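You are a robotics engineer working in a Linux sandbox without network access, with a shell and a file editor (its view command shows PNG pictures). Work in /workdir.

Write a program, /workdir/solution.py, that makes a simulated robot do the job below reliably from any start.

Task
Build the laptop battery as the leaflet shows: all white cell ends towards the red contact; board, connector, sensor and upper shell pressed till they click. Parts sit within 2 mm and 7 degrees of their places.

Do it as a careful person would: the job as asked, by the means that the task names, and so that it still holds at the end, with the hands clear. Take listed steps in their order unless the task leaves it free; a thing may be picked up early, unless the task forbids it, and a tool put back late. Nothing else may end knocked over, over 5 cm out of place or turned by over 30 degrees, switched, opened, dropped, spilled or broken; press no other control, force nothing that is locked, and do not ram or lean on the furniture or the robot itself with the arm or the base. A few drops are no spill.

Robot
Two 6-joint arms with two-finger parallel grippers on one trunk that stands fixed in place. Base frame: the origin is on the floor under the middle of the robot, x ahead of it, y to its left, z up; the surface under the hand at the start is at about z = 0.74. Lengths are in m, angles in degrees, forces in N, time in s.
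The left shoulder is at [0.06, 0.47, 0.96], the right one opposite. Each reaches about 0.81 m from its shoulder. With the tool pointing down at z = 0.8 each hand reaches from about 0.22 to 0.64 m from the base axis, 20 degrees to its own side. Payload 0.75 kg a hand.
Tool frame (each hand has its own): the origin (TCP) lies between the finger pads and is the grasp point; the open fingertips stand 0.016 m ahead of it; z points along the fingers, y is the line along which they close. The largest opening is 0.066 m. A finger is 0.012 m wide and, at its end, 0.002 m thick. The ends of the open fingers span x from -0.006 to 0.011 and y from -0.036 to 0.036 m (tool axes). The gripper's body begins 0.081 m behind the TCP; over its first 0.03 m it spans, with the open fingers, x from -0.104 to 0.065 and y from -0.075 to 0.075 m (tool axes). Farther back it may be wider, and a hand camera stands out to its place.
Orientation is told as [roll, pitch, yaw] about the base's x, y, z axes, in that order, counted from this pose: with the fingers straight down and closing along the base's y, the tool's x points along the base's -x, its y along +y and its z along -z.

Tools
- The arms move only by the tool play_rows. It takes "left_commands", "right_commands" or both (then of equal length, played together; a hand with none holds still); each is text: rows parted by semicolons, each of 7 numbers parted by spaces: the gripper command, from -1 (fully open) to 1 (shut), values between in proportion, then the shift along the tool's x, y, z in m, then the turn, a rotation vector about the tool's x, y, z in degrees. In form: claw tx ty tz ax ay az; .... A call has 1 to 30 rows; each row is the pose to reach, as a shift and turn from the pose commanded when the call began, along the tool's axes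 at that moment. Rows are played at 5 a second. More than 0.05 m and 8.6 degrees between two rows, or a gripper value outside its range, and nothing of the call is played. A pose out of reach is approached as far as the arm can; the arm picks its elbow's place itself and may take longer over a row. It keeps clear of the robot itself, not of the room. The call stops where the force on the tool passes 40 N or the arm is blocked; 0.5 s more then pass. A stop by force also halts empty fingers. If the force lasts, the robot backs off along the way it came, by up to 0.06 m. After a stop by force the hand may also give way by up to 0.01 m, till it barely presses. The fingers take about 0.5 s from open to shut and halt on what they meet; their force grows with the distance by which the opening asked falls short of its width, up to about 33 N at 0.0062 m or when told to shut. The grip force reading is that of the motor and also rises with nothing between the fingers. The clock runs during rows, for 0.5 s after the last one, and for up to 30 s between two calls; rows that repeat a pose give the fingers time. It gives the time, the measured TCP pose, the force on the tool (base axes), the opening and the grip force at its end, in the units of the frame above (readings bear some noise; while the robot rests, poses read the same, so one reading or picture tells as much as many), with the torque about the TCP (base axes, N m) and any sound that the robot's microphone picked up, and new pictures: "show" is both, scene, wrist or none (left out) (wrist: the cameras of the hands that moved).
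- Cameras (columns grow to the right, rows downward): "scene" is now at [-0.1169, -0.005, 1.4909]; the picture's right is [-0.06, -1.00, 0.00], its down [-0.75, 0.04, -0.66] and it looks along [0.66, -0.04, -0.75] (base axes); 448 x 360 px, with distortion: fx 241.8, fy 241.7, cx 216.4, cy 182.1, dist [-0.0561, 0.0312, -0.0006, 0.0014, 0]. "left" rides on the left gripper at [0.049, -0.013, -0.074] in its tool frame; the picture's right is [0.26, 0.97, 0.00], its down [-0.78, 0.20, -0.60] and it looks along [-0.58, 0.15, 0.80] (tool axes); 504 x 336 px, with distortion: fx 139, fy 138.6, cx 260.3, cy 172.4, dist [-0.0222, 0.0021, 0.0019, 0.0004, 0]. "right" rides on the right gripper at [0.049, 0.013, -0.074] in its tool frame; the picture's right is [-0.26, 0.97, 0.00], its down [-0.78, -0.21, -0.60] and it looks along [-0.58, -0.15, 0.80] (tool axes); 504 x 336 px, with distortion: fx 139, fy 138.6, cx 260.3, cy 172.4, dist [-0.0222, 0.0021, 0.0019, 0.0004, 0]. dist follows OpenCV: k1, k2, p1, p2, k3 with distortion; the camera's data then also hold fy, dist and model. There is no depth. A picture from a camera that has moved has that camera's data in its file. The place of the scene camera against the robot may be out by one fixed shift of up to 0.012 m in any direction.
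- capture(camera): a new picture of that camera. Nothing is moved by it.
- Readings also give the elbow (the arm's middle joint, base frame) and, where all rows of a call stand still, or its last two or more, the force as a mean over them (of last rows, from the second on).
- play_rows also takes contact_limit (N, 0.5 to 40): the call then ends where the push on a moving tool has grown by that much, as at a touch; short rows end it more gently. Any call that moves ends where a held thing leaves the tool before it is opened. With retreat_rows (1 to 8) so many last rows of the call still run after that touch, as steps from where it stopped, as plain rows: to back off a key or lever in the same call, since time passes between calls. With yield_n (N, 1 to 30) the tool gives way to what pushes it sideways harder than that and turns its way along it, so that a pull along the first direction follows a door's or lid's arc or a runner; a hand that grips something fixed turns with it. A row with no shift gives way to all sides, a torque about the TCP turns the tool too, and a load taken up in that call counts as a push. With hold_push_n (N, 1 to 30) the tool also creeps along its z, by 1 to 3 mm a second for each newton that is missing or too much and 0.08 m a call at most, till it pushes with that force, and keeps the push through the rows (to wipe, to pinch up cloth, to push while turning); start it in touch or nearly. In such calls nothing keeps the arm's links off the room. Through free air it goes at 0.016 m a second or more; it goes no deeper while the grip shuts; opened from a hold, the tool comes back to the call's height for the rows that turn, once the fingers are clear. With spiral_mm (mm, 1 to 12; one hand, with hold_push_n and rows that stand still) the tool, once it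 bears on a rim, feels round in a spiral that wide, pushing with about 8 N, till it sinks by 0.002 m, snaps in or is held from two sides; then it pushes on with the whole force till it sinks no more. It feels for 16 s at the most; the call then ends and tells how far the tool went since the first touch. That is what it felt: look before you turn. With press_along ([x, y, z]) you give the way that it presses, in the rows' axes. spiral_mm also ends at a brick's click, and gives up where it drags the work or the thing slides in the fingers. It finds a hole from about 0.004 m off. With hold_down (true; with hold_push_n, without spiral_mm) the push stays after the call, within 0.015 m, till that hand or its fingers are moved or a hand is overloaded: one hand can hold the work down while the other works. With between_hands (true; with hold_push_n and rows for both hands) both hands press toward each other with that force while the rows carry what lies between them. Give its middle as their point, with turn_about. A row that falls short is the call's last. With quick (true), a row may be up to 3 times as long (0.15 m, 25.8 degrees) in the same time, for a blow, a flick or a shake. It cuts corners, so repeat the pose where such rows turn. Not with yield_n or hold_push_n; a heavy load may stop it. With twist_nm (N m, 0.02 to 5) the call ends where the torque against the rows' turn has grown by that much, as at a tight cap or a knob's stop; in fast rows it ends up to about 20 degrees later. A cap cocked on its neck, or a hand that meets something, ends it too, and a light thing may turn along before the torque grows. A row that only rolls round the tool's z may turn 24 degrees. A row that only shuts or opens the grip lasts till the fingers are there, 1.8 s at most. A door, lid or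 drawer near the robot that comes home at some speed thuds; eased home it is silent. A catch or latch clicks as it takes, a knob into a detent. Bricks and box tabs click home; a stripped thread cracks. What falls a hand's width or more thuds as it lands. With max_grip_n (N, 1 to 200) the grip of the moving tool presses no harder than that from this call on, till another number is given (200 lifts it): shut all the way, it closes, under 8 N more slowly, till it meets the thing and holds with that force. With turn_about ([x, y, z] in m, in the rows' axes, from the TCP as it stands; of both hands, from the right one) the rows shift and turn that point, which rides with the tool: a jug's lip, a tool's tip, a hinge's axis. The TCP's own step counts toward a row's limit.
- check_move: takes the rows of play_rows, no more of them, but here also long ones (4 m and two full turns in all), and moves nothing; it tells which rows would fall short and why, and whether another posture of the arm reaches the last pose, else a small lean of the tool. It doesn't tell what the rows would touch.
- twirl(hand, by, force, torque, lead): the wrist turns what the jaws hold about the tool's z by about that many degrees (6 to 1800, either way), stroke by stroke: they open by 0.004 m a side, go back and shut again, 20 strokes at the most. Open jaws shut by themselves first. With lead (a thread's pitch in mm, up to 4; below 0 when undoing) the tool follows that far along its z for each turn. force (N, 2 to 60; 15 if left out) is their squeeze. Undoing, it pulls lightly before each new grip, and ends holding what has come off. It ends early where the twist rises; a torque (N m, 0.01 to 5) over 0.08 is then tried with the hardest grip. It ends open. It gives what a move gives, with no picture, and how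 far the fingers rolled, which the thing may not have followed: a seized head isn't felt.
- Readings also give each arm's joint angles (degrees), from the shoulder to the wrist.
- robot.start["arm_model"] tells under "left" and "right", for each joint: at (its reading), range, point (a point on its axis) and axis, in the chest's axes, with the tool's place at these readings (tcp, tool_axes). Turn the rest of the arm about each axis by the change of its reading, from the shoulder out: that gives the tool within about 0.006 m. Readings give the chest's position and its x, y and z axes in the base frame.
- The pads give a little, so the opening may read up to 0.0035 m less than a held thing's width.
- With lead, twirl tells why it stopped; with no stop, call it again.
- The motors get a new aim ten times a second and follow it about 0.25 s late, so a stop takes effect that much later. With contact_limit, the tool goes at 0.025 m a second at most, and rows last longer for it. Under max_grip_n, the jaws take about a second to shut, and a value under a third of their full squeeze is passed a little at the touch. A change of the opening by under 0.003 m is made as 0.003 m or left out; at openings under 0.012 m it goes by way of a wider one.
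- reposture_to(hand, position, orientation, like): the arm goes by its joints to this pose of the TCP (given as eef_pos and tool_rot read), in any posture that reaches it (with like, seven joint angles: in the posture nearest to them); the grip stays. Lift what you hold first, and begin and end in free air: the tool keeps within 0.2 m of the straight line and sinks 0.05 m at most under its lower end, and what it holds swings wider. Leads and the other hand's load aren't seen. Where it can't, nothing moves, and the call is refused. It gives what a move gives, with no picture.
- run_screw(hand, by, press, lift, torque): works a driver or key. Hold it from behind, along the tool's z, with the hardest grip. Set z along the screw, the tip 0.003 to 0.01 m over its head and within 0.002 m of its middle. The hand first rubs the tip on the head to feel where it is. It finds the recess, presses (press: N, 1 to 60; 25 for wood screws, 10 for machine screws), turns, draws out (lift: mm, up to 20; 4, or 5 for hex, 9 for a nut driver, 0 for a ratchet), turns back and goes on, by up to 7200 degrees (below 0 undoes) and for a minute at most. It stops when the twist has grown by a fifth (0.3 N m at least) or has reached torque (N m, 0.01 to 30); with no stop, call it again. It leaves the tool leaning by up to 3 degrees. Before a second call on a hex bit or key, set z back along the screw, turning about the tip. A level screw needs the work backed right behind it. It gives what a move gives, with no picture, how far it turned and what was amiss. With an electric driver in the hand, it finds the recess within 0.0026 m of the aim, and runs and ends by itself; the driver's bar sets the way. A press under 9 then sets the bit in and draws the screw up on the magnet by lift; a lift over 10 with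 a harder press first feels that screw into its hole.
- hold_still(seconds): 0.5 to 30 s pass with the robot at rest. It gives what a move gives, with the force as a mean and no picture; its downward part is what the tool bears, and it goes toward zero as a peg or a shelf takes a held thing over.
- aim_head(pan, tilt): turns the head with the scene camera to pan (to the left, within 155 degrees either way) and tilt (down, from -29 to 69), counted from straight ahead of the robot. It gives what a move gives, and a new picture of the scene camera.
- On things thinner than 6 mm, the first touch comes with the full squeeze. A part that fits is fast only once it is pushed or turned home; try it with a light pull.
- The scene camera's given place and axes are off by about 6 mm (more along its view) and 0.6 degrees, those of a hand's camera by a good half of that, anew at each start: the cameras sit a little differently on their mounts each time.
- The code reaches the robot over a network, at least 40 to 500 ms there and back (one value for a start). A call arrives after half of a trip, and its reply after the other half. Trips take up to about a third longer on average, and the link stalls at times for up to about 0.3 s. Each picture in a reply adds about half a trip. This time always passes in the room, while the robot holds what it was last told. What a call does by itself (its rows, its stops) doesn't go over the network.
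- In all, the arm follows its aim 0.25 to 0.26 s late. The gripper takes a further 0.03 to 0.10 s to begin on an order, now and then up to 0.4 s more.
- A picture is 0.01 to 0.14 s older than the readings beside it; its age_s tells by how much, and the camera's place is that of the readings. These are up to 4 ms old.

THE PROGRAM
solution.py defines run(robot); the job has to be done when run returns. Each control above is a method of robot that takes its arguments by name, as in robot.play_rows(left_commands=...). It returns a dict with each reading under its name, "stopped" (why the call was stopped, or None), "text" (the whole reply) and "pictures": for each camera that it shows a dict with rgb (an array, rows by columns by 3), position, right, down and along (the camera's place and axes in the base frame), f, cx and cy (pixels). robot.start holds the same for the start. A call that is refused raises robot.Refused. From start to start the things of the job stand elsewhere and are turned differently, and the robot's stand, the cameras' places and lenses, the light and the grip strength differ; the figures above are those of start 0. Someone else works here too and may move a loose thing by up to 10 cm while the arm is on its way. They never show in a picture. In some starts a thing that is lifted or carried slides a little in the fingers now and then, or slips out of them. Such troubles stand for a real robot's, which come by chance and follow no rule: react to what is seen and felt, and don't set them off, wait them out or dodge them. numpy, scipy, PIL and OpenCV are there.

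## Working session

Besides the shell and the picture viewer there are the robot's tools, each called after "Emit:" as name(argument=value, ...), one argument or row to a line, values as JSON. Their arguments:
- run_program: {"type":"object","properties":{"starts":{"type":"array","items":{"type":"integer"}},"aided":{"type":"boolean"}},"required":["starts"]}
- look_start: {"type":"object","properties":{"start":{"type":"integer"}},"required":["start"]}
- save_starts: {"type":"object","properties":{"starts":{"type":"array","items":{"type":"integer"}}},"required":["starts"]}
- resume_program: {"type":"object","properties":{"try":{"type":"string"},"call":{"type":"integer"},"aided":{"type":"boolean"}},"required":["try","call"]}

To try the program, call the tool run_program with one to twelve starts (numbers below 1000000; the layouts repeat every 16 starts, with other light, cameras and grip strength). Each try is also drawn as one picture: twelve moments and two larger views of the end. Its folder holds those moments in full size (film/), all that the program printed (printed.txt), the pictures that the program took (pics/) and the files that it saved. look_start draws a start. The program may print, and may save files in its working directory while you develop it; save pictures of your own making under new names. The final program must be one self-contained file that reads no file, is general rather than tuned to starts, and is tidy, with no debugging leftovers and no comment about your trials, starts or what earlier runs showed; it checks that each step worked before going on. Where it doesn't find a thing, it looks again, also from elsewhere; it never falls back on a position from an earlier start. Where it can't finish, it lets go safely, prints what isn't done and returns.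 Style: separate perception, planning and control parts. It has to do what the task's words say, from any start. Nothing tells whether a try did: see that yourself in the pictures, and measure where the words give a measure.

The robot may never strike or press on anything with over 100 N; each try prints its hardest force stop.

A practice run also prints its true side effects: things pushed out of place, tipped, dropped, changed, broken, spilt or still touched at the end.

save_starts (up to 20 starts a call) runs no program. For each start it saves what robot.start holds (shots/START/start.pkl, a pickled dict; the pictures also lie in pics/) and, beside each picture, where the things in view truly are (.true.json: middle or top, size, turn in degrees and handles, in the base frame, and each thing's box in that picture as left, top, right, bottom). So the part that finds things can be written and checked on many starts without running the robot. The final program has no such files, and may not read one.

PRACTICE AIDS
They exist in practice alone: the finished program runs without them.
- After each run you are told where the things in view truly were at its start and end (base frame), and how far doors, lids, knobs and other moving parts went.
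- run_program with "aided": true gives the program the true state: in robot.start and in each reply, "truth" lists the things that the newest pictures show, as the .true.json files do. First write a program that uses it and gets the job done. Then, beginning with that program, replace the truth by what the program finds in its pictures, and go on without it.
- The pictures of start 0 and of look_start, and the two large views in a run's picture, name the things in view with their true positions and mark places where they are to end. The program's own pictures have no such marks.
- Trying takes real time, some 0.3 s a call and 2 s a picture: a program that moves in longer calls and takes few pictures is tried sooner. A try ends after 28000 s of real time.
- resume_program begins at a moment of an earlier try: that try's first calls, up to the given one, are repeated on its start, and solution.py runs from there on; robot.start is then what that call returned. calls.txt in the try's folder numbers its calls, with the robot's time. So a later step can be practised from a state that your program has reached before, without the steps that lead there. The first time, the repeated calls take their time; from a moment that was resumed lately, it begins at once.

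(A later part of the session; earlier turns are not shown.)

View /workdir/v/a.png

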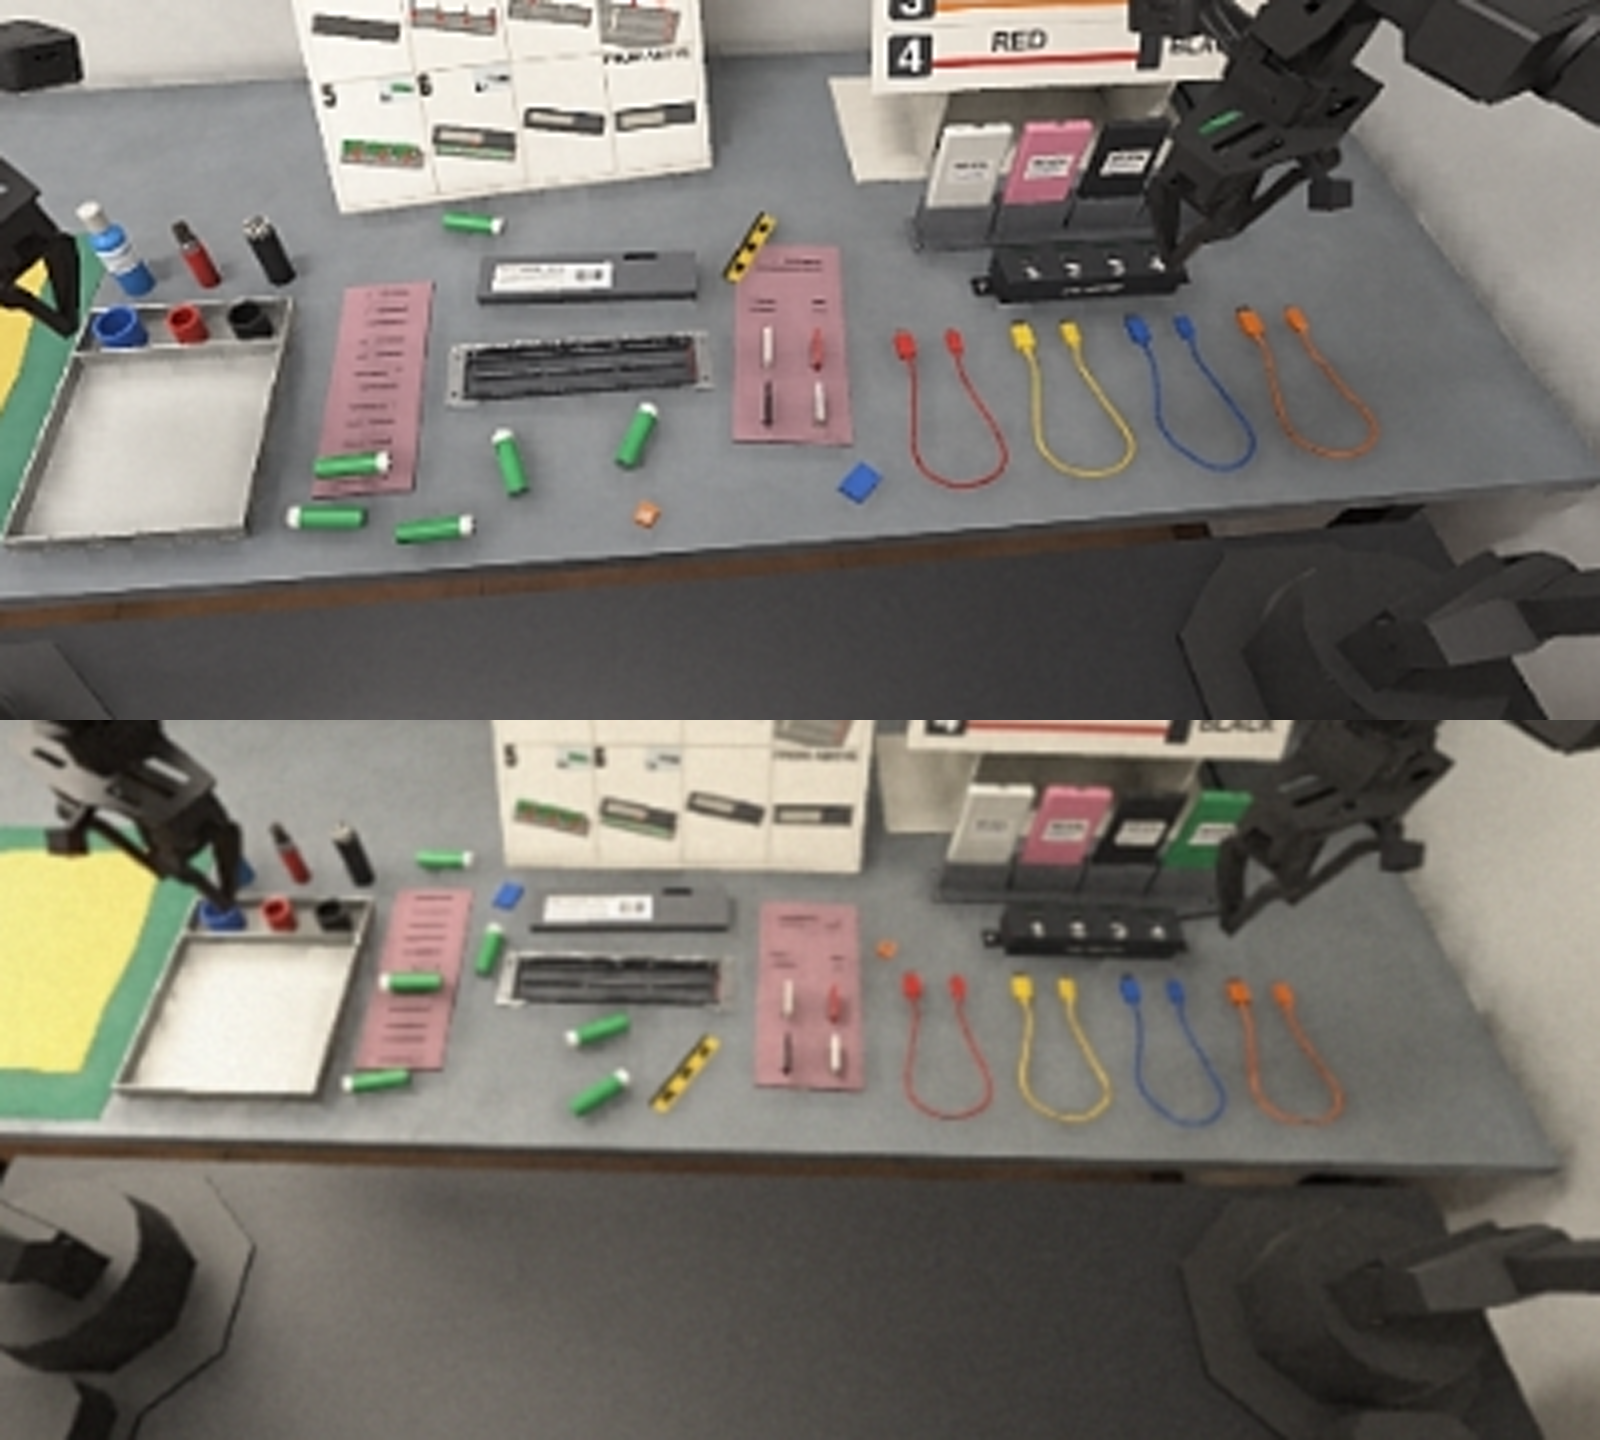

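```bash
cd /workdir && ls && wc -l src/* dev/* && cat src/a_geom.py src/b_models.py
```

```text
dev
pics
runs
shots
solution.py
src
start0
v
   146 src/a_geom.py
    36 src/b_models.py
   265 src/c_fit.py
   100 src/e_kin.py
   185 dev/arm1.pkl
    19 dev/arm1.py
   345 dev/arm2.pkl
    16 dev/arm2.py
    23 dev/arm3.py
     2 dev/ba0.pkl
    42 dev/ba0.py
    54 dev/base.py
    51 dev/e1.py
    38 dev/e2.py
    43 dev/ex.py
    38 dev/fing0.py
    22 dev/fing1.pkl
    44 dev/fing1.py
    25 dev/kin0.py
    17 dev/lib.py
    22 dev/mont.py
    64 dev/parts1.py
     2 dev/py
    59 dev/shell1.pkl
    74 dev/shell2.pkl
    25 dev/shell3.py
   431 dev/shell4.pkl
    22 dev/shell4.py
    59 dev/shellfit.py
    47 dev/shellfit2.py
  2316 total
import itertools

import cv2
import numpy as np
from scipy import sparse
from scipy.sparse.linalg import splu
from scipy.spatial import ConvexHull
from scipy.spatial.transform import Rotation

# ======================================================================================
# Geometry. Lengths are in mm, angles in degrees, poses are 4 x 4 matrices.
# ======================================================================================

X, Y, Z = np.eye(3)
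TABLE_Z = 740.0


def unit(v):
    return np.asarray(v, float) / np.linalg.norm(v)


def pose(R=np.eye(3), t=(0, 0, 0)):
    T = np.eye(4)
    T[:3, :3], T[:3, 3] = R, t
    return T


def shift(*t):
    return pose(t=t[0] if len(t) == 1 else t)


def turn(axis, angle=1.0):
    return pose(cv2.Rodrigues(np.radians(np.asarray(axis, float) * angle))[0])


def inv(T):
    return pose(T[:3, :3].T, -T[:3, :3].T @ T[:3, 3])


def apply(T, points):
    return np.asarray(points, float) @ T[:3, :3].T + T[:3, 3]


def from_vector(v):
    """The pose for a shift and a rotation vector."""
    return shift(v[:3]) @ turn(v[3:])


def to_vector(T):
    return np.r_[T[:3, 3], Rotation.from_matrix(T[:3, :3]).as_rotvec(degrees=True)]


def about(frame, v):
    """The motion v, told in the given frame, as a motion of the frame's parent."""
    return frame @ from_vector(v) @ inv(frame)


def distance(A, B):
    """How far two poses lie apart, in mm and degrees."""
    v = to_vector(inv(A) @ B)
    return np.linalg.norm(v[:3]), np.linalg.norm(v[3:])


def heading(v):
    return np.degrees(np.arctan2(v[1], v[0]))


def wrap(angle):
    return (angle + 180.0) % 360.0 - 180.0


class Shape:
    """Coloured convex solids and the edges that they show in a picture."""

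    CORNERS = np.array(list(itertools.product((0, 1), repeat=3)))
    BOX_EDGES = np.array([(a, a | b) for a in range(8) for b in (1, 2, 4) if not a & b])

    def __init__(self):
        self.planes, self.colours, self.corners = [], [], []
        self.edges = np.zeros((0, 2, 3))

    def box(self, x, y, z, colour, edges=True):
        span = np.sort(np.array([x, y, z], float))
        corners = span[np.arange(3), self.CORNERS]
        self.planes.append(np.c_[np.r_[np.eye(3), -np.eye(3)], np.r_[-span[:, 1], span[:, 0]]])
        self.colours.append(colour)
        self.corners.append(corners)
        return self.lines(corners[self.BOX_EDGES]) if edges else self

    def hull(self, points, colour):
        self.planes.append(np.unique(ConvexHull(points).equations.round(4), axis=0))
        self.colours.append(colour)
        self.corners.append(np.array(points, float))
        return self

    def patch(self, x, y, z, colour):
        """A flat mark on a face; the span across the face is a single number."""
        spans = [np.array(s, float) if np.ndim(s) else s + np.array([-0.01, 0.01]) for s in (x, y, z)]
        edges = Shape().box(*spans, colour).edges
        flat = [np.ndim(s) for s in (x, y, z)].index(0)
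        return self.box(*spans, colour, False).lines(edges[(edges[:, :, flat] == spans[flat][0]).all(1)])

    def lines(self, edges):
        self.edges = np.concatenate([self.edges, np.asarray(edges, float)])
        return self

    def outline(self, eye):
        """The edges for an eye at that place."""
        return self.edges

    def cast(self, eye, rays, shrink=0.0):
        """Where each ray first enters a solid (in ray lengths), its colour and its normal."""
        first = np.full(len(rays), np.inf)
        colour, normal = np.zeros((2, len(rays), 3))
        for planes, tone in zip(self.planes, self.colours):
            slope = rays @ planes[:, :3].T
            slope[slope == 0] = 1e-9
            t = -(planes[:, :3] @ eye + planes[:, 3] + shrink) / slope
            entry = np.where(slope < 0, t, -np.inf)
            near = entry.max(1)
            hit = (near < np.where(slope > 0, t, np.inf).min(1)) & (near > 0) & (near < first)
            first[hit], colour[hit] = near[hit], tone
            normal[hit] = planes[entry[hit].argmax(1), :3]
        return first, colour, normal


class Rod(Shape):
    """A round bar along y, in lengths of different colours."""

    SIDES = 24

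    def __init__(self, radius, ends, colours):
        super().__init__()
        angles = np.arange(self.SIDES) * 2 * np.pi / self.SIDES
        ring = 1.005 * radius * np.c_[np.cos(angles), np.zeros(self.SIDES), np.sin(angles)]
        self.rings = [ring + y * Y for y in ends]
        for first, second, colour in zip(self.rings, self.rings[1:], colours):
            self.hull(np.r_[first, second], colour)
        for ring in self.rings:
            self.lines(np.stack([ring, np.roll(ring, 1, 0)], 1))

    def outline(self, eye):
        across = self.rings[0][:, ::2] - eye[::2]
        bearing = (across[:, 0] * eye[2] - across[:, 1] * eye[0]) / np.linalg.norm(across, axis=1)
        return np.r_[self.edges, [(first[k], second[k]) for k in (bearing.argmin(), bearing.argmax())
                                  for first, second in zip(self.rings, self.rings[1:])]]
# ======================================================================================
# What the things look like. Every part has its origin in its middle and, when it is in
# place, the axes of the base frame. Tones are told against a table of TABLE_TONE.
# ======================================================================================

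TABLE_TONE = np.array([130.0, 130.0, 130.0])
GREY, DARK, BLACK, METAL = (122, 121, 121), (58, 58, 58), (45, 44, 43), (200, 196, 190)
RED, WHITE = (200, 70, 65), (225, 215, 200)


def finger_shape(side):
    """One finger of a shut gripper in the tool frame; its inner face is toed in."""
    def inner(x, z):
        return x, side * (0.1 + 0.102 * (16 - z)), z

    def outer(x, z):
        return x, side * (1.5 + 0.44 * (16 - max(z, -38))), z

    face = [(7.8, 16), (-2.1, 16), (-24.6, -45), (18.1, -38)]
    loop = [(19 + 6.8 * np.cos(a), -51.5 + 6.8 * np.sin(a)) for a in np.radians([-90, -60, -30, 0, 25, 50])]
    shape = Shape().box((-19, 17.3), (side * 6.8, side * 24.5), (-85, -57), BLACK, False)
    for corners in (face + [(-25.6, -57), (18.1, -57)], loop + [face[3], (0, -57)]):
        shape.hull([f(*corner) for corner in corners for f in (inner, outer)], BLACK)
    return shape.lines([(inner(*face[0]), inner(*face[1])), (inner(*face[1]), inner(*face[2])),
                        (inner(*face[0]), inner(*face[3])), (outer(*face[0]), outer(*face[3])),
                        (inner(*face[0]), outer(*face[0])), (inner(1, -0.8), inner(-17.6, -53.7)),
                        (inner(1, -0.8), inner(9, -42))])


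FINGERS = {side: finger_shape(side) for side in (-1, 1)}


def fingers(tool, gap):
    return [(shape, tool @ shift(0, side * gap / 2, 0)) for side, shape in FINGERS.items()]
```

```bash
cd /workdir && cat src/c_fit.py src/e_kin.py
```

```text
# ======================================================================================
# Perception: pictures, and the fitting of shapes to their edges
# ======================================================================================

class View:
    """One picture with its lens and the believed pose of its camera."""

    def __init__(self, picture, blur=1.0):
        self.lens = np.array([[picture["f"], 0, picture["cx"]],
                              [0, picture["fy"], picture["cy"]], [0, 0, 1]])
        self.dist = np.array(picture["dist"], float)
        axes = np.array([picture["right"], picture["down"], picture["along"]], float).T
        self.told = pose(Rotation.from_matrix(axes).as_matrix(),
                         1000 * np.array(picture["position"]))
        self.pose = self.told.copy()
        self.rgb = np.asarray(picture["rgb"], np.float32)
        self.height, self.width = self.rgb.shape[:2]
        self.blur = blur
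        self._slopes = {}

    def pixels(self, points):
        """Pixels of points that are given in the camera's frame."""
        depth = np.maximum(points[..., 2], 1.0)
        x, y = points[..., 0] / depth, points[..., 1] / depth
        k1, k2, p1, p2, k3 = self.dist
        r2 = np.minimum(x * x + y * y, 9.0)
        gain = 1 + r2 * (k1 + r2 * (k2 + r2 * k3))
        u = x * gain + 2 * p1 * x * y + p2 * (r2 + 2 * x * x)
        v = y * gain + p1 * (r2 + 2 * y * y) + 2 * p2 * x * y
        return np.stack([u, v], -1) * self.lens.diagonal()[:2] + self.lens[:2, 2]

    def project(self, points):
        return self.pixels(apply(inv(self.pose), points))

    def rays(self, pixels):
        """Directions, in the base frame, in which pixels look."""
        flat = cv2.undistortPointsIter(np.array(pixels, float).reshape(-1, 1, 2), self.lens,
                                       self.dist, None, None, (3, 20, 1e-6)).reshape(-1, 2)
        return np.c_[flat, np.ones(len(flat))] @ self.pose[:3, :3].T

    def on_level(self, pixels, z):
        rays, eye = self.rays(pixels), self.pose[:3, 3]
        return eye + rays * ((z - eye[2]) / rays[:, 2:])

    def inside(self, pixels, margin=3):
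        return ((pixels > margin) & (pixels < np.array([self.width, self.height]) - 1 - margin)).all(-1)

    def slopes(self, smooth):
        """The picture's gradient (rows, columns, direction, colour), a pixel weight that
        evens out strong and faint edges, and the local brightness."""
        if smooth not in self._slopes:
            soft = cv2.GaussianBlur(self.rgb, (0, 0), smooth)
            slope = np.stack(np.gradient(soft, axis=(1, 0)), 2)
            step = np.sqrt((slope ** 2).sum((2, 3))) * 2.5 * self.width_of_edge(smooth)
            step = cv2.GaussianBlur(cv2.dilate(step, np.ones((5, 5))), (0, 0), 1.5)
            level = cv2.GaussianBlur(self.rgb.mean(2), (0, 0), 3)
            self._slopes[smooth] = slope, 1 / (step + 25), level
        return self._slopes[smooth]

    def width_of_edge(self, smooth):
        return np.sqrt(self.blur ** 2 + smooth ** 2 + 1 / 3)


def cast(bodies, eye, rays, shrink=0.0):
    """Depth and shaded colour of what rays meet among (shape, pose) pairs."""
    first = np.full(len(rays), np.inf)
    colour = np.tile(TABLE_TONE, (len(rays), 1))
    for shape, T in bodies:
        t, tone, normal = shape.cast(apply(inv(T), eye), rays @ T[:3, :3], shrink)
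        hit = t < first
        first[hit] = t[hit]
        colour[hit] = tone[hit] * (0.45 + 0.55 * np.maximum(normal[hit] @ T[2, :3], 0))[:, None]
    return first, colour


class Outline:
    """Points along the visible edges of some bodies, grouped into short pieces, each with
    the contrast that the bodies' colours let one expect."""

    STEP, PIECE = 1.0, 9

    def __init__(self, view, bodies, others=(), reach=260.0):
        self.view = view
        self.eyes = [apply(inv(T), view.pose[:3, 3]) for _, T in bodies]
        edges = self.edges(bodies)
        probe = view.pixels(edges[:, :1] + np.linspace(0, 1, 9)[:, None] * np.diff(edges, axis=1))
        pace = np.linalg.norm(np.diff(probe, axis=1), axis=2).clip(1e-3, 150)
        run = np.c_[np.zeros(len(pace)), pace.cumsum(1)]
        count = np.ceil(run[:, -1] / self.STEP).astype(int)
        self.edge = np.repeat(np.arange(len(edges)), count)
        self.along = np.concatenate([np.interp((np.arange(n) + 0.5) / n * r[-1], r, np.linspace(0, 1, 9))
                                     for n, r in zip(count, run)])
        self.part = 1.0 / count[self.edge]
        self.length = run[self.edge, -1] * self.part
        self.piece = self.edge * 1000 + np.concatenate([np.arange(n) * max(1, round(n / self.PIECE)) // n
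                                                        for n in count])
        points = self.points(edges)
        self.keep((points[:, 2] > 12) & view.inside(view.pixels(points), 4)
                  & (np.linalg.norm(points, axis=1) < reach))
        eye, scene = view.pose[:3, 3], list(bodies) + list(others)
        rays = apply(view.pose, self.points(edges)) - eye
        self.keep(cast(scene, eye, rays, 0.03)[0] > 1)
        if not len(self.edge):
            self.expected = np.zeros((0, 3))
            return
        pixels, normals = self.locate(edges)
        first, count = np.unique(self.piece, return_index=True, return_counts=True)[1:]
        middle = first + count // 2
        ahead, behind = (cast(scene, eye, view.rays(pixels[middle] + side * normals[middle]))[1]
                         for side in (0.15, -0.15))
        self.expected = 2 * (ahead - behind) / (ahead + behind).mean(1, keepdims=True)

    def keep(self, chosen):
        self.edge, self.along = self.edge[chosen], self.along[chosen]
        self.part, self.length = self.part[chosen], self.length[chosen]
        self.piece = np.unique(self.piece[chosen], return_inverse=True)[1]

    def edges(self, bodies):
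        camera = inv(self.view.pose)
        return np.concatenate([apply(camera @ T, shape.outline(eye))
                               for (shape, T), eye in zip(bodies, self.eyes)])

    def points(self, edges, ahead=0.0):
        t = (self.along + ahead * self.part)[:, None]
        return edges[self.edge, 0] * (1 - t) + edges[self.edge, 1] * t

    def locate(self, edges):
        pixels = self.view.pixels(self.points(edges))
        run = self.view.pixels(self.points(edges, 0.1)) - pixels
        normals = run[:, ::-1] * [1, -1]
        return pixels, normals / (np.linalg.norm(normals, axis=1, keepdims=True) + 1e-12)

    def scores(self, points, normals, chosen, smooth):
        """From -1 to 1, for each of a stack of placings of the chosen points: how well the
        picture shows the expected contrasts there."""
        view = self.view
        slope, weight, _ = view.slopes(smooth)
        size = np.linalg.norm(self.expected, axis=1, keepdims=True)
        wanted = (self.expected / (size + 1.0))[self.piece[chosen]].astype(np.float32)
        at = view.pixels(points).astype(np.float32)
        total = 0.0
        for k in (0, 1):
            seen = cv2.remap(slope[:, :, k] * weight[..., None], at, None, cv2.INTER_LINEAR)
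            total += seen.reshape(len(at), -1) @ (wanted * normals[:, k:k + 1]).ravel()
        return total * 2.5 * view.width_of_edge(smooth) / (np.linalg.norm(wanted, axis=1).sum() + 1e-6)

    def agreement(self, bodies, smooth=0.6):
        if len(self.edge) < 10:
            return 0.0
        edges = self.edges(bodies)
        return float(self.scores(self.points(edges)[None], self.locate(edges)[1], slice(None), smooth)[0])

    def linearise(self, place, x, spread):
        """Some of the points, their normals, and how they move for each parameter's spread."""
        size = np.linalg.norm(self.expected, axis=1)[self.piece]
        chosen = np.flatnonzero(size >= min(0.3, np.median(size)))
        chosen = chosen[::1 + len(chosen) // 400]
        edges = self.edges(place(x))
        points, normals = self.points(edges)[chosen], self.locate(edges)[1][chosen]
        moves = np.stack([self.points(self.edges(place(x + 0.01 * e)))[chosen] - points for e in np.diag(spread)])
        across = ((self.view.pixels(points + moves) - self.view.pixels(points)) * normals).sum(2)
        return chosen, points, normals, 100 * moves, 100 * across

    def equations(self, place, x, smooth):
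        """Normal equations for a step of the parameters x of place(x). The picture's gradient
        is explained by blurred edges whose contrasts are solved for along with the step."""
        view, size = self.view, len(x)
        slope, weight, level = view.slopes(smooth)
        pixels, normals = self.locate(self.edges(place(x)))
        moves = np.stack([((view.pixels(self.points(self.edges(place(x + 0.01 * e)))) - pixels) * normals).sum(1)
                          for e in np.eye(size)], 1) * 100
        width = view.width_of_edge(smooth)
        radius = int(np.ceil(2.4 * width))
        grid = np.array([g for g in itertools.product(range(-radius, radius + 1), repeat=2)
                         if np.hypot(*g) <= radius + 0.5])
        near = np.rint(pixels).astype(int)[:, None] + grid
        offset = near - pixels[:, None]
        bell = np.exp(-(offset ** 2).sum(2) / (2 * width ** 2)) / (2 * np.pi * width ** 2)
        bell *= self.length[:, None] * view.inside(near, 0)
        flank = bell * (offset * normals[:, None]).sum(2) / width ** 2
        cells, row = np.unique(near[..., 1].clip(0, view.height - 1) * view.width
                               + near[..., 0].clip(0, view.width - 1), return_inverse=True)
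        row = (2 * row.reshape(bell.shape)[..., None] + [0, 1]).ravel()
        starts = np.arange(len(pixels) + 1) * 2 * len(grid)

        def spread(values):
            return sparse.csc_matrix(((values[..., None] * normals[:, None]).ravel(), row, starts),
                                     (2 * len(cells), len(pixels)))

        member = sparse.csr_matrix((np.ones(len(pixels)), self.piece, np.arange(len(pixels) + 1)))
        drawn, moved = (spread(bell) @ member).tocsr(), spread(flank)
        seen = slope.reshape(-1, 2, 3)[cells].reshape(-1, 3)
        even = np.repeat(weight.ravel()[cells], 2) * 3.3
        centre = near[:, len(grid) // 2]
        bright = member.T @ level[centre[:, 1].clip(0, view.height - 1),
                                  centre[:, 0].clip(0, view.width - 1)] / np.bincount(self.piece)
        likely = self.expected * bright[:, None]
        firm = 1 / (0.6 * np.linalg.norm(likely, axis=1) + 0.15 * bright + 3) ** 2
        trust = even
        for _ in range(2):
            weighted = sparse.diags(trust) @ drawn
            solver = splu((weighted.T @ weighted + sparse.diags(firm)).tocsc())
            contrast = solver.solve(weighted.T @ (seen * trust[:, None]) + firm[:, None] * likely)
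            left = seen - drawn @ contrast
            used, misfit = trust, (left ** 2).sum(1) * even ** 2
            trust = even / np.sqrt(1 + np.repeat(misfit[::2] + misfit[1::2], 2) * width ** 2 / 0.2)
        H, g = np.zeros((size, size)), np.zeros(size)
        for k in range(3):
            J = (moved @ (contrast[self.piece, k:k + 1] * moves)) * used[:, None]
            cross = weighted.T @ J
            H += J.T @ J - cross.T @ solver.solve(cross)
            g += J.T @ (left[:, k] * used)
        return H, g


class Fit:
    """Fits parameters, which are expected within `spread` of zero, to pictures. A sight is a
    view, a function from the parameters to (shape, pose) pairs, and bodies that may hide them."""

    def __init__(self, sights, spread, x=None, reach=260.0):
        self.sights, self.spread, self.reach = sights, np.asarray(spread, float), reach
        self.x = np.zeros(len(spread)) if x is None else np.array(x, float)
        self.information = np.zeros((len(spread), len(spread)))
        self.agreement = self.length = 0.0

    def outlines(self):
        found = [(Outline(view, place(self.x), others, self.reach), place) for view, place, others in self.sights]
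        return [(outline, place) for outline, place in found if len(outline.edge) >= 10]

    def search(self, scales=(3.0, 1.6, 0.8), swarm=1500):
        """Move to the best agreement that a swarm finds as it is narrowed scale by scale."""
        parts = [(outline, *outline.linearise(place, self.x, self.spread)) for outline, place in self.outlines()]
        if not parts:
            return self
        chance, size = np.random.default_rng(len(parts[0][2])), len(self.x)
        across = np.concatenate([part[-1] for part in parts], 1)
        steps = np.r_[np.zeros((1, size)), chance.normal(size=(swarm, size))]
        for scale in np.repeat(scales, 3):
            score = np.mean([outline.scores(points + np.tensordot(steps, moves, 1), normals, chosen, scale)
                             for outline, chosen, points, normals, moves, _ in parts], 0)
            best = steps[np.argsort(0.002 * ((steps + self.x / self.spread) ** 2).sum(1) - score)[:20]]
            tight = 4 * np.eye(size) + across @ across.T * size / (across.shape[1] * scale ** 2)
            noise = chance.normal(size=(300, size)) @ np.linalg.inv(np.linalg.cholesky(tight))
            steps = np.r_[best, np.repeat(best, 15, 0) + noise]
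        self.x = self.x + best[0] * self.spread
        return self

    def refine(self, smoothing=(1.0, 0.6)):
        prior = np.diag(self.spread ** -2.0)
        for smooth in smoothing:
            outlines = self.outlines()
            for _ in range(5 if outlines else 0):
                H, g = map(sum, zip(*(outline.equations(place, self.x, smooth) for outline, place in outlines)))
                step = np.linalg.solve(H + prior, g - prior @ self.x)
                self.x, self.information = self.x + 1.2 * step, H
                if step @ H @ step < 1.0:
                    break
        self.length = sum(len(outline.edge) for outline, _ in outlines)
        self.agreement = sum(len(outline.edge) * outline.agreement(place(self.x))
                             for outline, place in outlines) / max(self.length, 1)
        return self

    @property
    def covariance(self):
        return np.linalg.inv(self.information + np.diag(self.spread ** -2.0))
# ======================================================================================
# Kinematics, and where the tool truly is
# ======================================================================================

class Chain:
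    """Kinematics of one arm. The joints are waist, shoulder, elbow, forearm roll, wrist
    pitch and wrist roll; all functions take stacks of postures or poses."""

    UPPER, FORE, HAND = np.array([59.5, 0.0, 300.0]), 300.0, 200.0
    LOW = np.array([-170, -100, 24, -170, 10, -171])
    HIGH = np.array([170, 68.5, 170, 170, 122, 171])

    def __init__(self, shoulder):
        self.shoulder = np.asarray(shoulder, float)

    @staticmethod
    def spin(axis, angles):
        c, s = np.cos(np.radians(angles)), np.sin(np.radians(angles))
        i, j = (axis + 1) % 3, (axis + 2) % 3
        R = np.zeros(np.shape(angles) + (3, 3))
        R[..., axis, axis], R[..., i, i], R[..., j, j], R[..., j, i], R[..., i, j] = 1, c, c, s, -s
        return R

    def forward(self, q):
        q = np.moveaxis(np.asarray(q, float), -1, 0)
        waist = self.spin(2, q[0])
        fore = waist @ self.spin(1, q[1] + q[2])
        R = fore @ self.spin(2, q[3]) @ self.spin(1, q[4]) @ self.spin(2, q[5])
        T = np.zeros(R.shape[:-2] + (4, 4))
        T[..., :3, :3], T[..., 3, 3] = R, 1
        T[..., :3, 3] = (self.shoulder + waist @ self.spin(1, q[1]) @ self.UPPER
                         + self.FORE * fore[..., 2] + self.HAND * R[..., 2])
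        return T

    def inverse(self, T):
        """Postures for tool poses. A pose beyond the reach gives an elbow below its range."""
        R = T[..., :3, :3]
        x, y, z = np.moveaxis(T[..., :3, 3] - self.HAND * R[..., 2] - self.shoulder, -1, 0)
        upper, offset = np.linalg.norm(self.UPPER), np.arctan2(self.UPPER[0], self.UPPER[2])
        cos = ((x * x + y * y + z * z - upper ** 2 - self.FORE ** 2) / (2 * upper * self.FORE)).clip(-1, 1)
        bend = np.arccos(cos)
        lift = np.arctan2(np.hypot(x, y), z) - np.arctan2(self.FORE * np.sin(bend), upper + self.FORE * cos)
        waist, shoulder, elbow = np.degrees([np.arctan2(y, x), lift - offset, bend + offset])
        M = np.swapaxes(self.spin(2, waist) @ self.spin(1, shoulder + elbow), -1, -2) @ R
        wrist = np.degrees([np.arctan2(M[..., 1, 2], M[..., 0, 2]), np.arccos(M[..., 2, 2].clip(-1, 1)),
                            np.arctan2(M[..., 2, 1], -M[..., 2, 0])])
        return np.stack([waist, shoulder, elbow, *wrist], -1)

    def margin(self, T):
        """Degrees that are left to the nearest joint limit at these poses."""
        q = self.inverse(T)
        return np.minimum(q - self.LOW, self.HIGH - q).min(-1)


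class Calibration:
    """A Kalman filter for how the true tool pose differs from the read one: joint offsets, a
    shift of the shoulder and of the tool, sag, and a rest that holds only near one posture."""

    LASTING = np.array([1.0, 0.4, 0.5, 3.0, 2.5, 2.5, 5.0, 4.0, 2.0, 1.0, 0.7, 1.0, 0.4, 0.4, 0.5])
    LOCAL = np.array([0.7, 0.7, 0.7, 0.3, 0.3, 0.3])

    def __init__(self, chain):
        self.chain, self.q = chain, np.zeros(6)
        self.x = np.zeros(21)
        self.P = np.diag(np.r_[self.LASTING, self.LOCAL] ** 2)

    def tool(self, q, x=None):
        x = self.x if x is None else x
        fore, hand = np.sin(np.radians([q[1] + q[2], q[1] + q[2] + q[4]]))
        load = np.array([0, 0.6 * (np.sin(np.radians(q[1])) + fore) - 1, fore - 1, 0, hand, 0])
        sag = load * x[[12, 12, 13, 13, 14, 14]]
        return shift(x[6:9]) @ self.chain.forward(q + x[:6] + sag) @ shift(x[9:12]) @ from_vector(x[15:])

    def posture(self, T):
        """The joint readings at which the tool truly has that pose."""
        read = T
        for _ in range(4):
            q = self.chain.inverse(read)
            read = self.chain.forward(q) @ inv(self.tool(q)) @ T
        return self.chain.inverse(read)

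    def move_to(self, q):
        keep = np.r_[np.ones(15), np.full(6, np.exp(-np.linalg.norm((q - self.q) / [20, 20, 30, 60, 60, 90])))]
        self.q, self.x = q, self.x * keep
        self.P = self.P * np.outer(keep, keep) + np.diag(np.r_[np.zeros(15), self.LOCAL ** 2] * (1 - keep ** 2))

    def jacobian(self):
        back = inv(self.tool(self.q))
        return np.array([to_vector(back @ self.tool(self.q, self.x + 0.01 * e)) for e in np.eye(21)]).T * 100

    def doubt(self):
        """A matrix that turns six unit normal numbers into an error of the tool pose."""
        J = self.jacobian()
        return np.linalg.cholesky(J @ self.P @ J.T + np.eye(6) * 0.02 ** 2)

    def learn(self, found, covariance):
        """Take in what a picture told about those six numbers."""
        gain = self.P @ self.jacobian().T @ np.linalg.inv(self.doubt()).T
        self.x = self.x + gain @ found
        self.P = self.P - gain @ (np.eye(6) - covariance) @ gain.T
```

```bash
cd /workdir && cat dev/lib.py dev/ex.py dev/shell3.py dev/parts1.py dev/py
```

```text
import glob,pickle,sys,time,os,json
sys.path.insert(0,'/workdir/dev')
for _f in sorted(glob.glob('/workdir/src/[a-z]_*.py')): exec(compile(open(_f).read(),_f,'exec'))
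from mont import mont,bgr,zoom
np.set_printoptions(suppress=True,linewidth=200,precision=2)
if 'TABLE_TONE' not in globals(): TABLE_TONE=np.array([125.,132,138])
def overlay(view,bodies,others=(),crop=None,z=4,gamma=0.6,reach=400,col=(0,255,0)):
    o=Outline(view,bodies,others,reach)
    px=o.locate(o.edges(bodies))[0] if len(o.edge) else np.zeros((0,2))
    if crop is None:
        lo=np.maximum(px.min(0)-8,0).astype(int); hi=np.minimum(px.max(0)+8,[view.width,view.height]).astype(int); crop=(*lo,*hi)
    im=bgr({'rgb':view.rgb.clip(0,255).astype(np.uint8)},crop,z,False,gamma)
    for u,v in (px-crop[:2]+.5)*z:
        if 0<=u<im.shape[1] and 0<=v<im.shape[0]: im[int(v),int(u)]=col
    return im
def load(run): return pickle.load(open(glob.glob('/workdir/runs/%s/D.pkl'%run)[0],'rb'))
def pic(d): return d['o']['pictures'][d['side']]
import pickle,time
np.set_printoptions(suppress=True,linewidth=200,precision=2)
DOWN=np.diag([-1.,1,-1,1])
def tool(p,yaw=0,lean=0,towards=0):
    "tool pose: fingers point down, leaning so that the tip points to azimuth `towards`"
    a=np.radians(towards)
    return shift(p)@turn([np.sin(a),-np.cos(a),0],lean)@turn(Z,yaw)@DOWN
class XArm:
    def __init__(s,robot,side,D):
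        s.r=robot; s.side=side; s.sign=1 if side=='left' else -1; s.ch=Chain([60,470*s.sign,960]); s.take(robot.start); s.aim=s.T.copy(); s.g=-1; s.D=D
    def take(s,o):
        s.o=o; s.T=shift(1000*np.array(o[s.side+'_eef_pos']))@pose(Rotation.from_euler('xyz',o[s.side+'_tool_rot'],degrees=True).as_matrix())@DOWN
        s.gap=1000*o[s.side+'_finger_gap']; s.F=np.array(o[s.side+'_wrist_force'])
    def play(s,Ts,tag=None,**kw):
        for i in range(0,len(Ts),30):
            c=Ts[i:i+30]; last=i+30>=len(Ts)
            rows=';'.join('%.4f '%s.g+'%.6f %.6f %.6f %.4f %.4f %.4f'%tuple(to_vector(inv(s.aim)@T)*[.001,.001,.001,1,1,1]) for T in c)
            if tag and last: kw['show']='wrist'
            o=s.r.play_rows(**{s.side+'_commands':rows},**kw); s.take(o); s.aim=c[-1].copy()
            s.D.append(dict(side=s.side,tag=tag if last else None,aim=s.aim.copy(),T=s.T.copy(),gap=s.gap,o=o))
            if o['stopped']: print('STOP',o['stopped'],o['text'][:300]); s.aim=s.T.copy(); break
        return o
    def jpath(s,A,B):
        qa,qb=s.ch.inverse(A),s.ch.inverse(B); n=1
        while True:
            Ts=s.ch.forward(qa+np.linspace(0,1,n+1)[:,None]*(qb-qa))
            if all(d<45 and a<8.2 for d,a in map(distance,Ts[:-1],Ts[1:])): return list(Ts[1:])
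            n+=1
    def line(s,A,B,step=40):
        v=to_vector(inv(A)@B); n=max(1,int(np.ceil(max(np.linalg.norm(v[:3])/step,np.linalg.norm(v[3:])/8))))
        return [A@from_vector(v*k/n) for k in range(1,n+1)]
    def up(s,T,z):
        h=max(0,z-T[2,3]); U=shift(0,0,h)@T
        while s.ch.margin(U)<0: U=shift(5*unit(s.ch.shoulder-U[:3,3]))@U
        return U
    def go(s,T,tag=None,z=860,hold=2,**kw):
        if s.ch.margin(T)<-1: print('unreach',tag); return None
        A,B=s.up(s.aim,z),s.up(T,z)
        return s.play(s.line(s.aim,A)+s.jpath(A,B)+s.line(B,T)+[T]*hold,tag,**kw)
    def to(s,T,tag=None,hold=2,step=40,**kw): return s.play(s.line(s.aim,T,step)+[T]*hold,tag,**kw)
    def opening(s,w): s.g=1-2*w/66
    def rep(s,tag=''):
        print(tag,s.side,'t',s.o['t'],'p',s.T[:3,3].round(1),'lag',s.ch.inverse(s.aim)-s.ch.inverse(s.T),'F',s.F,'gap',round(s.gap,1))
from lib import *
P0=pickle.load(open('dev/shell2.pkl','rb'))[0]
for k in('sx','sy','sr','ox','oy'): P0.pop(k)
def build(p):
    s=Shape(); g=type('P',(),p); LIP=(112,)*3; LEDGE=(105,)*3
    s.box((-g.bx,g.w0),(-g.by,g.by),(0,g.zf),(108,)*3,False); s.box((g.w0,g.bx),(-g.by,g.by),(0,g.zf),(52,)*3,False)
    s.box((g.bx,g.nx),(-g.by,g.by),(-1,0),(75,)*3,False)
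    for k in(-1,1):
        s.box((k*g.lipx,k*g.bx),(-g.by,g.by),(0,g.ledge),LEDGE,False); s.box((-g.bx,g.bx),(k*g.lipy,k*g.by),(0,g.ledge),LEDGE,False)
        s.box((k*g.inx,k*g.lipx),(-g.lipy,g.lipy),(0,g.top),LIP,False); s.box((-g.lipx,g.lipx),(k*g.iny,k*g.lipy),(0,g.top),LIP,False)
    for x,y,z in((g.bx,g.by,(0,g.ledge)),(g.lipx,g.lipy,(g.ledge,g.top)),(g.inx,g.iny,(g.zf,g.top))): s.lines(Shape().box((-x,x),(-y,y),z,GREY).edges)
    s.box((g.w0,g.w1),(-g.iny,g.iny),(g.zf,g.zw),GREY)
    for a in 'ABCDEF': s.box((g.w1,g.inx),(p[a+'0'],p[a+'1']),(g.zf,g.zc),(110,)*3)
    for k in(-1,0,1):
        s.box((g.r0,g.r1),(k*g.pitch-g.pitch/2+g.gap,k*g.pitch+g.pitch/2-g.gap),(g.zf,g.zr),(135,)*3)
        for e in(-1,1):
            y=k*g.pitch+e*(g.pitch/2-g.gap)
            s.box((-g.inx,-g.inx+g.nubd),(y,y-e*g.nub),(g.zf,g.zn),(70,)*3); s.box((g.w0-g.nubd,g.w0),(y,y-e*g.nub),(g.zf,g.zn),(70,)*3)
    s.box((-g.inx,g.w0),(-g.iny,-g.strip),(g.zf,g.zs),RED); s.box((-g.inx,g.w0),(g.iny,g.strip),(g.zf,g.zs),DARK)
    for k in(-1,1):
        s.box((-g.nx,g.nx),(k*g.nyi,k*g.ny),(0,g.nz),METAL)
        for e in(-1,1): s.box((e*g.nxi,e*g.nx),(k*g.tab,k*g.nyi),(0,g.nz),METAL)
        s.box((g.nx,g.nb),(k*g.nyi,k*g.ny),(0,g.nz),METAL)
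    s.box((g.nx,g.nb),(-g.nyi,g.nyi),(0,g.nz),METAL)
    return s
from lib import *
import shell3
from multiprocessing import Pool
SP,R=pickle.load(open('dev/shell4.pkl','rb')); SH=shell3.build(SP)
def calib(st,side):
    G=[r for r in R if (r['st'],r['side'])==(st,side)]; cal=Calibration(Chain([60,470 if side=='left' else -470,960]))
    for r in G:
        cal.move_to(r['q']); L=cal.doubt(); T=cal.tool(r['q']); ch=cal.chain; q=r['q']+r['x']
        Jq=np.array([to_vector(inv(ch.forward(q))@ch.forward(q+.01*e)) for e in np.eye(6)]).T*100
        Cm=Jq@np.linalg.inv(r['H']+.01*np.eye(6))@Jq.T*4+np.eye(6)*.05**2; Li=np.linalg.inv(L); I=np.linalg.inv(Li@Cm@Li.T); C=np.linalg.inv(I+np.eye(6))
        z=Li@to_vector(inv(T)@r['true']); cal.learn(C@I@z,C)
    return cal,G[0]['M']
def views(st,tag):
    out=[]
    for d in load('008_start%d'%st):
        if d['tag']==tag:
            cal,M=calib(st,d['side']); q=cal.chain.inverse(d['T']); cal.move_to(q); v=View(pic(d),.6); v.tool=cal.tool(q); v.pose=v.tool@M; v.gap=d['gap']; out.append(v)
    return out
def truth(st,name):
    return [t for f in glob.glob(f'/workdir/shots/{st}/pics/*.true.json') for t in json.load(open(f))['things'] if t['name']==name]
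def board(g):
    s=Shape().box((-g.t,g.t),(-g.L,g.L),(g.rz,g.top),(205,175,55)).box((-3,3),(-g.L,g.L),(g.bot,g.rz),(70,68,66))
    for y in(-g.cp,0,g.cp):
        for k in(-1,1): s.patch(k*g.t,(y-g.cw,y+g.cw),(g.c0,g.c1),(80,78,75))
    return s
def conn(g): return Shape().box((-g.t,g.t),(-g.L,g.L),(-g.h,g.h),(80,115,195))
def sensor(g):
    s=Shape().box((-g.t,g.t),(-g.L,g.L),(-g.h,g.h),(230,130,60))
    for k in(-1,1): s.patch(k*g.t,(-g.w,g.w),(g.p0,g.p1),(190,185,180))
    return s
def cell(g): return Rod(g.r,(-g.L,g.w,g.L),(WHITE,(65,155,90)))
def upper(g): return Shape().box((-28,28),(-112,112),(-7.5,7.5),(118,118,120)).patch((g.l0,g.l1),(g.m0,g.m1),7.5,(235,230,225)).patch((g.w0,g.w1),(g.v0,g.v1),7.5,(45,45,45))
def contact(c):
    def f(g):
        s=Shape().box((-g.L,g.L),(-g.t,g.t),(-9,9),c)
        for k in(-1,1): s.patch((-g.w,g.w),k*g.t,(g.p0,g.p1),(190,150,150))
        return s
    return f
FLAT=turn(Y,90)
K={'control board':(board,dict(t=2.1,L=50,rz=-4.5,top=9,bot=-9,cp=31,cw=7,c0=-3,c1=5),FLAT),'connector':(conn,dict(t=3,L=17,h=12),FLAT),'heat sensor':(sensor,dict(t=3,L=8,h=9,w=5,p0=-2,p1=6),FLAT),
 'battery cell':(cell,dict(r=9,L=32.5,w=-24),np.eye(4)),'upper battery shell':(upper,dict(l0=-17.5,l1=17.5,m0=-27,m1=95,w0=18,w1=25,v0=-72,v1=-38),np.eye(4)),
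 'plus contact':(contact(RED),dict(L=20,t=2,w=17,p0=-7,p1=6),np.eye(4)),'bridge contact':(contact(WHITE),dict(L=20,t=2,w=17,p0=-7,p1=6),np.eye(4))}
def one(name):
    fn,P,base=K[name]; N=list(P); p0=np.array(list(P.values()),float); mk=lambda d:fn(type('P',(),dict(zip(N,p0+d)))); S=[]; sh=mk(0*p0)
    for st in(1,6,8):
        for v in views(st,name):
            t=min(truth(st,name),key=lambda t:np.linalg.norm(np.array(t['centre'])*1000-apply(v.tool,[25,0,60]))); best=None; H=fingers(v.tool,v.gap)
            for k in range(4):
                T=shift(np.array(t['centre'])*1000)@turn(Z,t['yaw']+90*k)
                f=Fit([(v,lambda x:[(sh,T@from_vector(x)@base)],H)],[2,2,1.5,2,2,2] if 'cell' not in name else [2,2,2,5,1,2]).search(swarm=300).refine()
                if best is None or f.agreement>best[0]: best=(f.agreement,T@from_vector(f.x),k,f.x)
            S.append([v,best[1],H,best[0],st,best[2],best[3]])
    print(name,[(s[4],s[5],round(s[3],2)) for s in S],'\n rms',np.sqrt(np.mean([s[6]**2 for s in S],0)),np.mean([s[6] for s in S],0))
    d=np.zeros(len(N)); pr=np.array([300 if n in('L','t') else 1 for n in N])
    for it in range(7):
        Hs=np.diag(pr*1.); g=-pr*d; st=[]
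        for s in S:
            v,T,H=s[:3]; pl=lambda y:[(mk(d+y[6:]),T@from_vector(y[:6])@base)]; y=np.zeros(6+len(N))
            h,gg=Outline(v,pl(y),H).equations(pl,y,1.5 if it<3 else .6); A=np.linalg.inv(h[:6,:6]+np.diag([1,1,4,2,2,1])*8); Hs+=h[6:,6:]-h[6:,:6]@A@h[:6,6:]; g+=gg[6:]-h[6:,:6]@A@gg[:6]; st.append((A,h[:6,6:],gg[:6]))
        step=np.linalg.solve(Hs,g); d+=step
        for s,(A,h,gg) in zip(S,st): s[1]=s[1]@from_vector(A@(gg-h@step))
    print(name,dict(zip(N,(p0+d).round(2).tolist())))
    return [cv2.resize(i,None,fx=min(360/max(i.shape[:2]),1),fy=min(360/max(i.shape[:2]),1),interpolation=cv2.INTER_AREA) for i in [overlay(s[0],[(mk(d),s[1]@base)],s[2],z=6 if 'upper' not in name else 1,col=(255,0,255),gamma=.8) for s in S[::len(S)//3][:3]]]
if __name__=='__main__': mont(sum(Pool(2).map(one,K,1),[]),6,'v/a.png')
#!/bin/bash
cd /workdir; OMP_NUM_THREADS=1 OPENBLAS_NUM_THREADS=1 PYTHONPATH=/workdir/dev:$PYTHONPATH python3 "$@"
```

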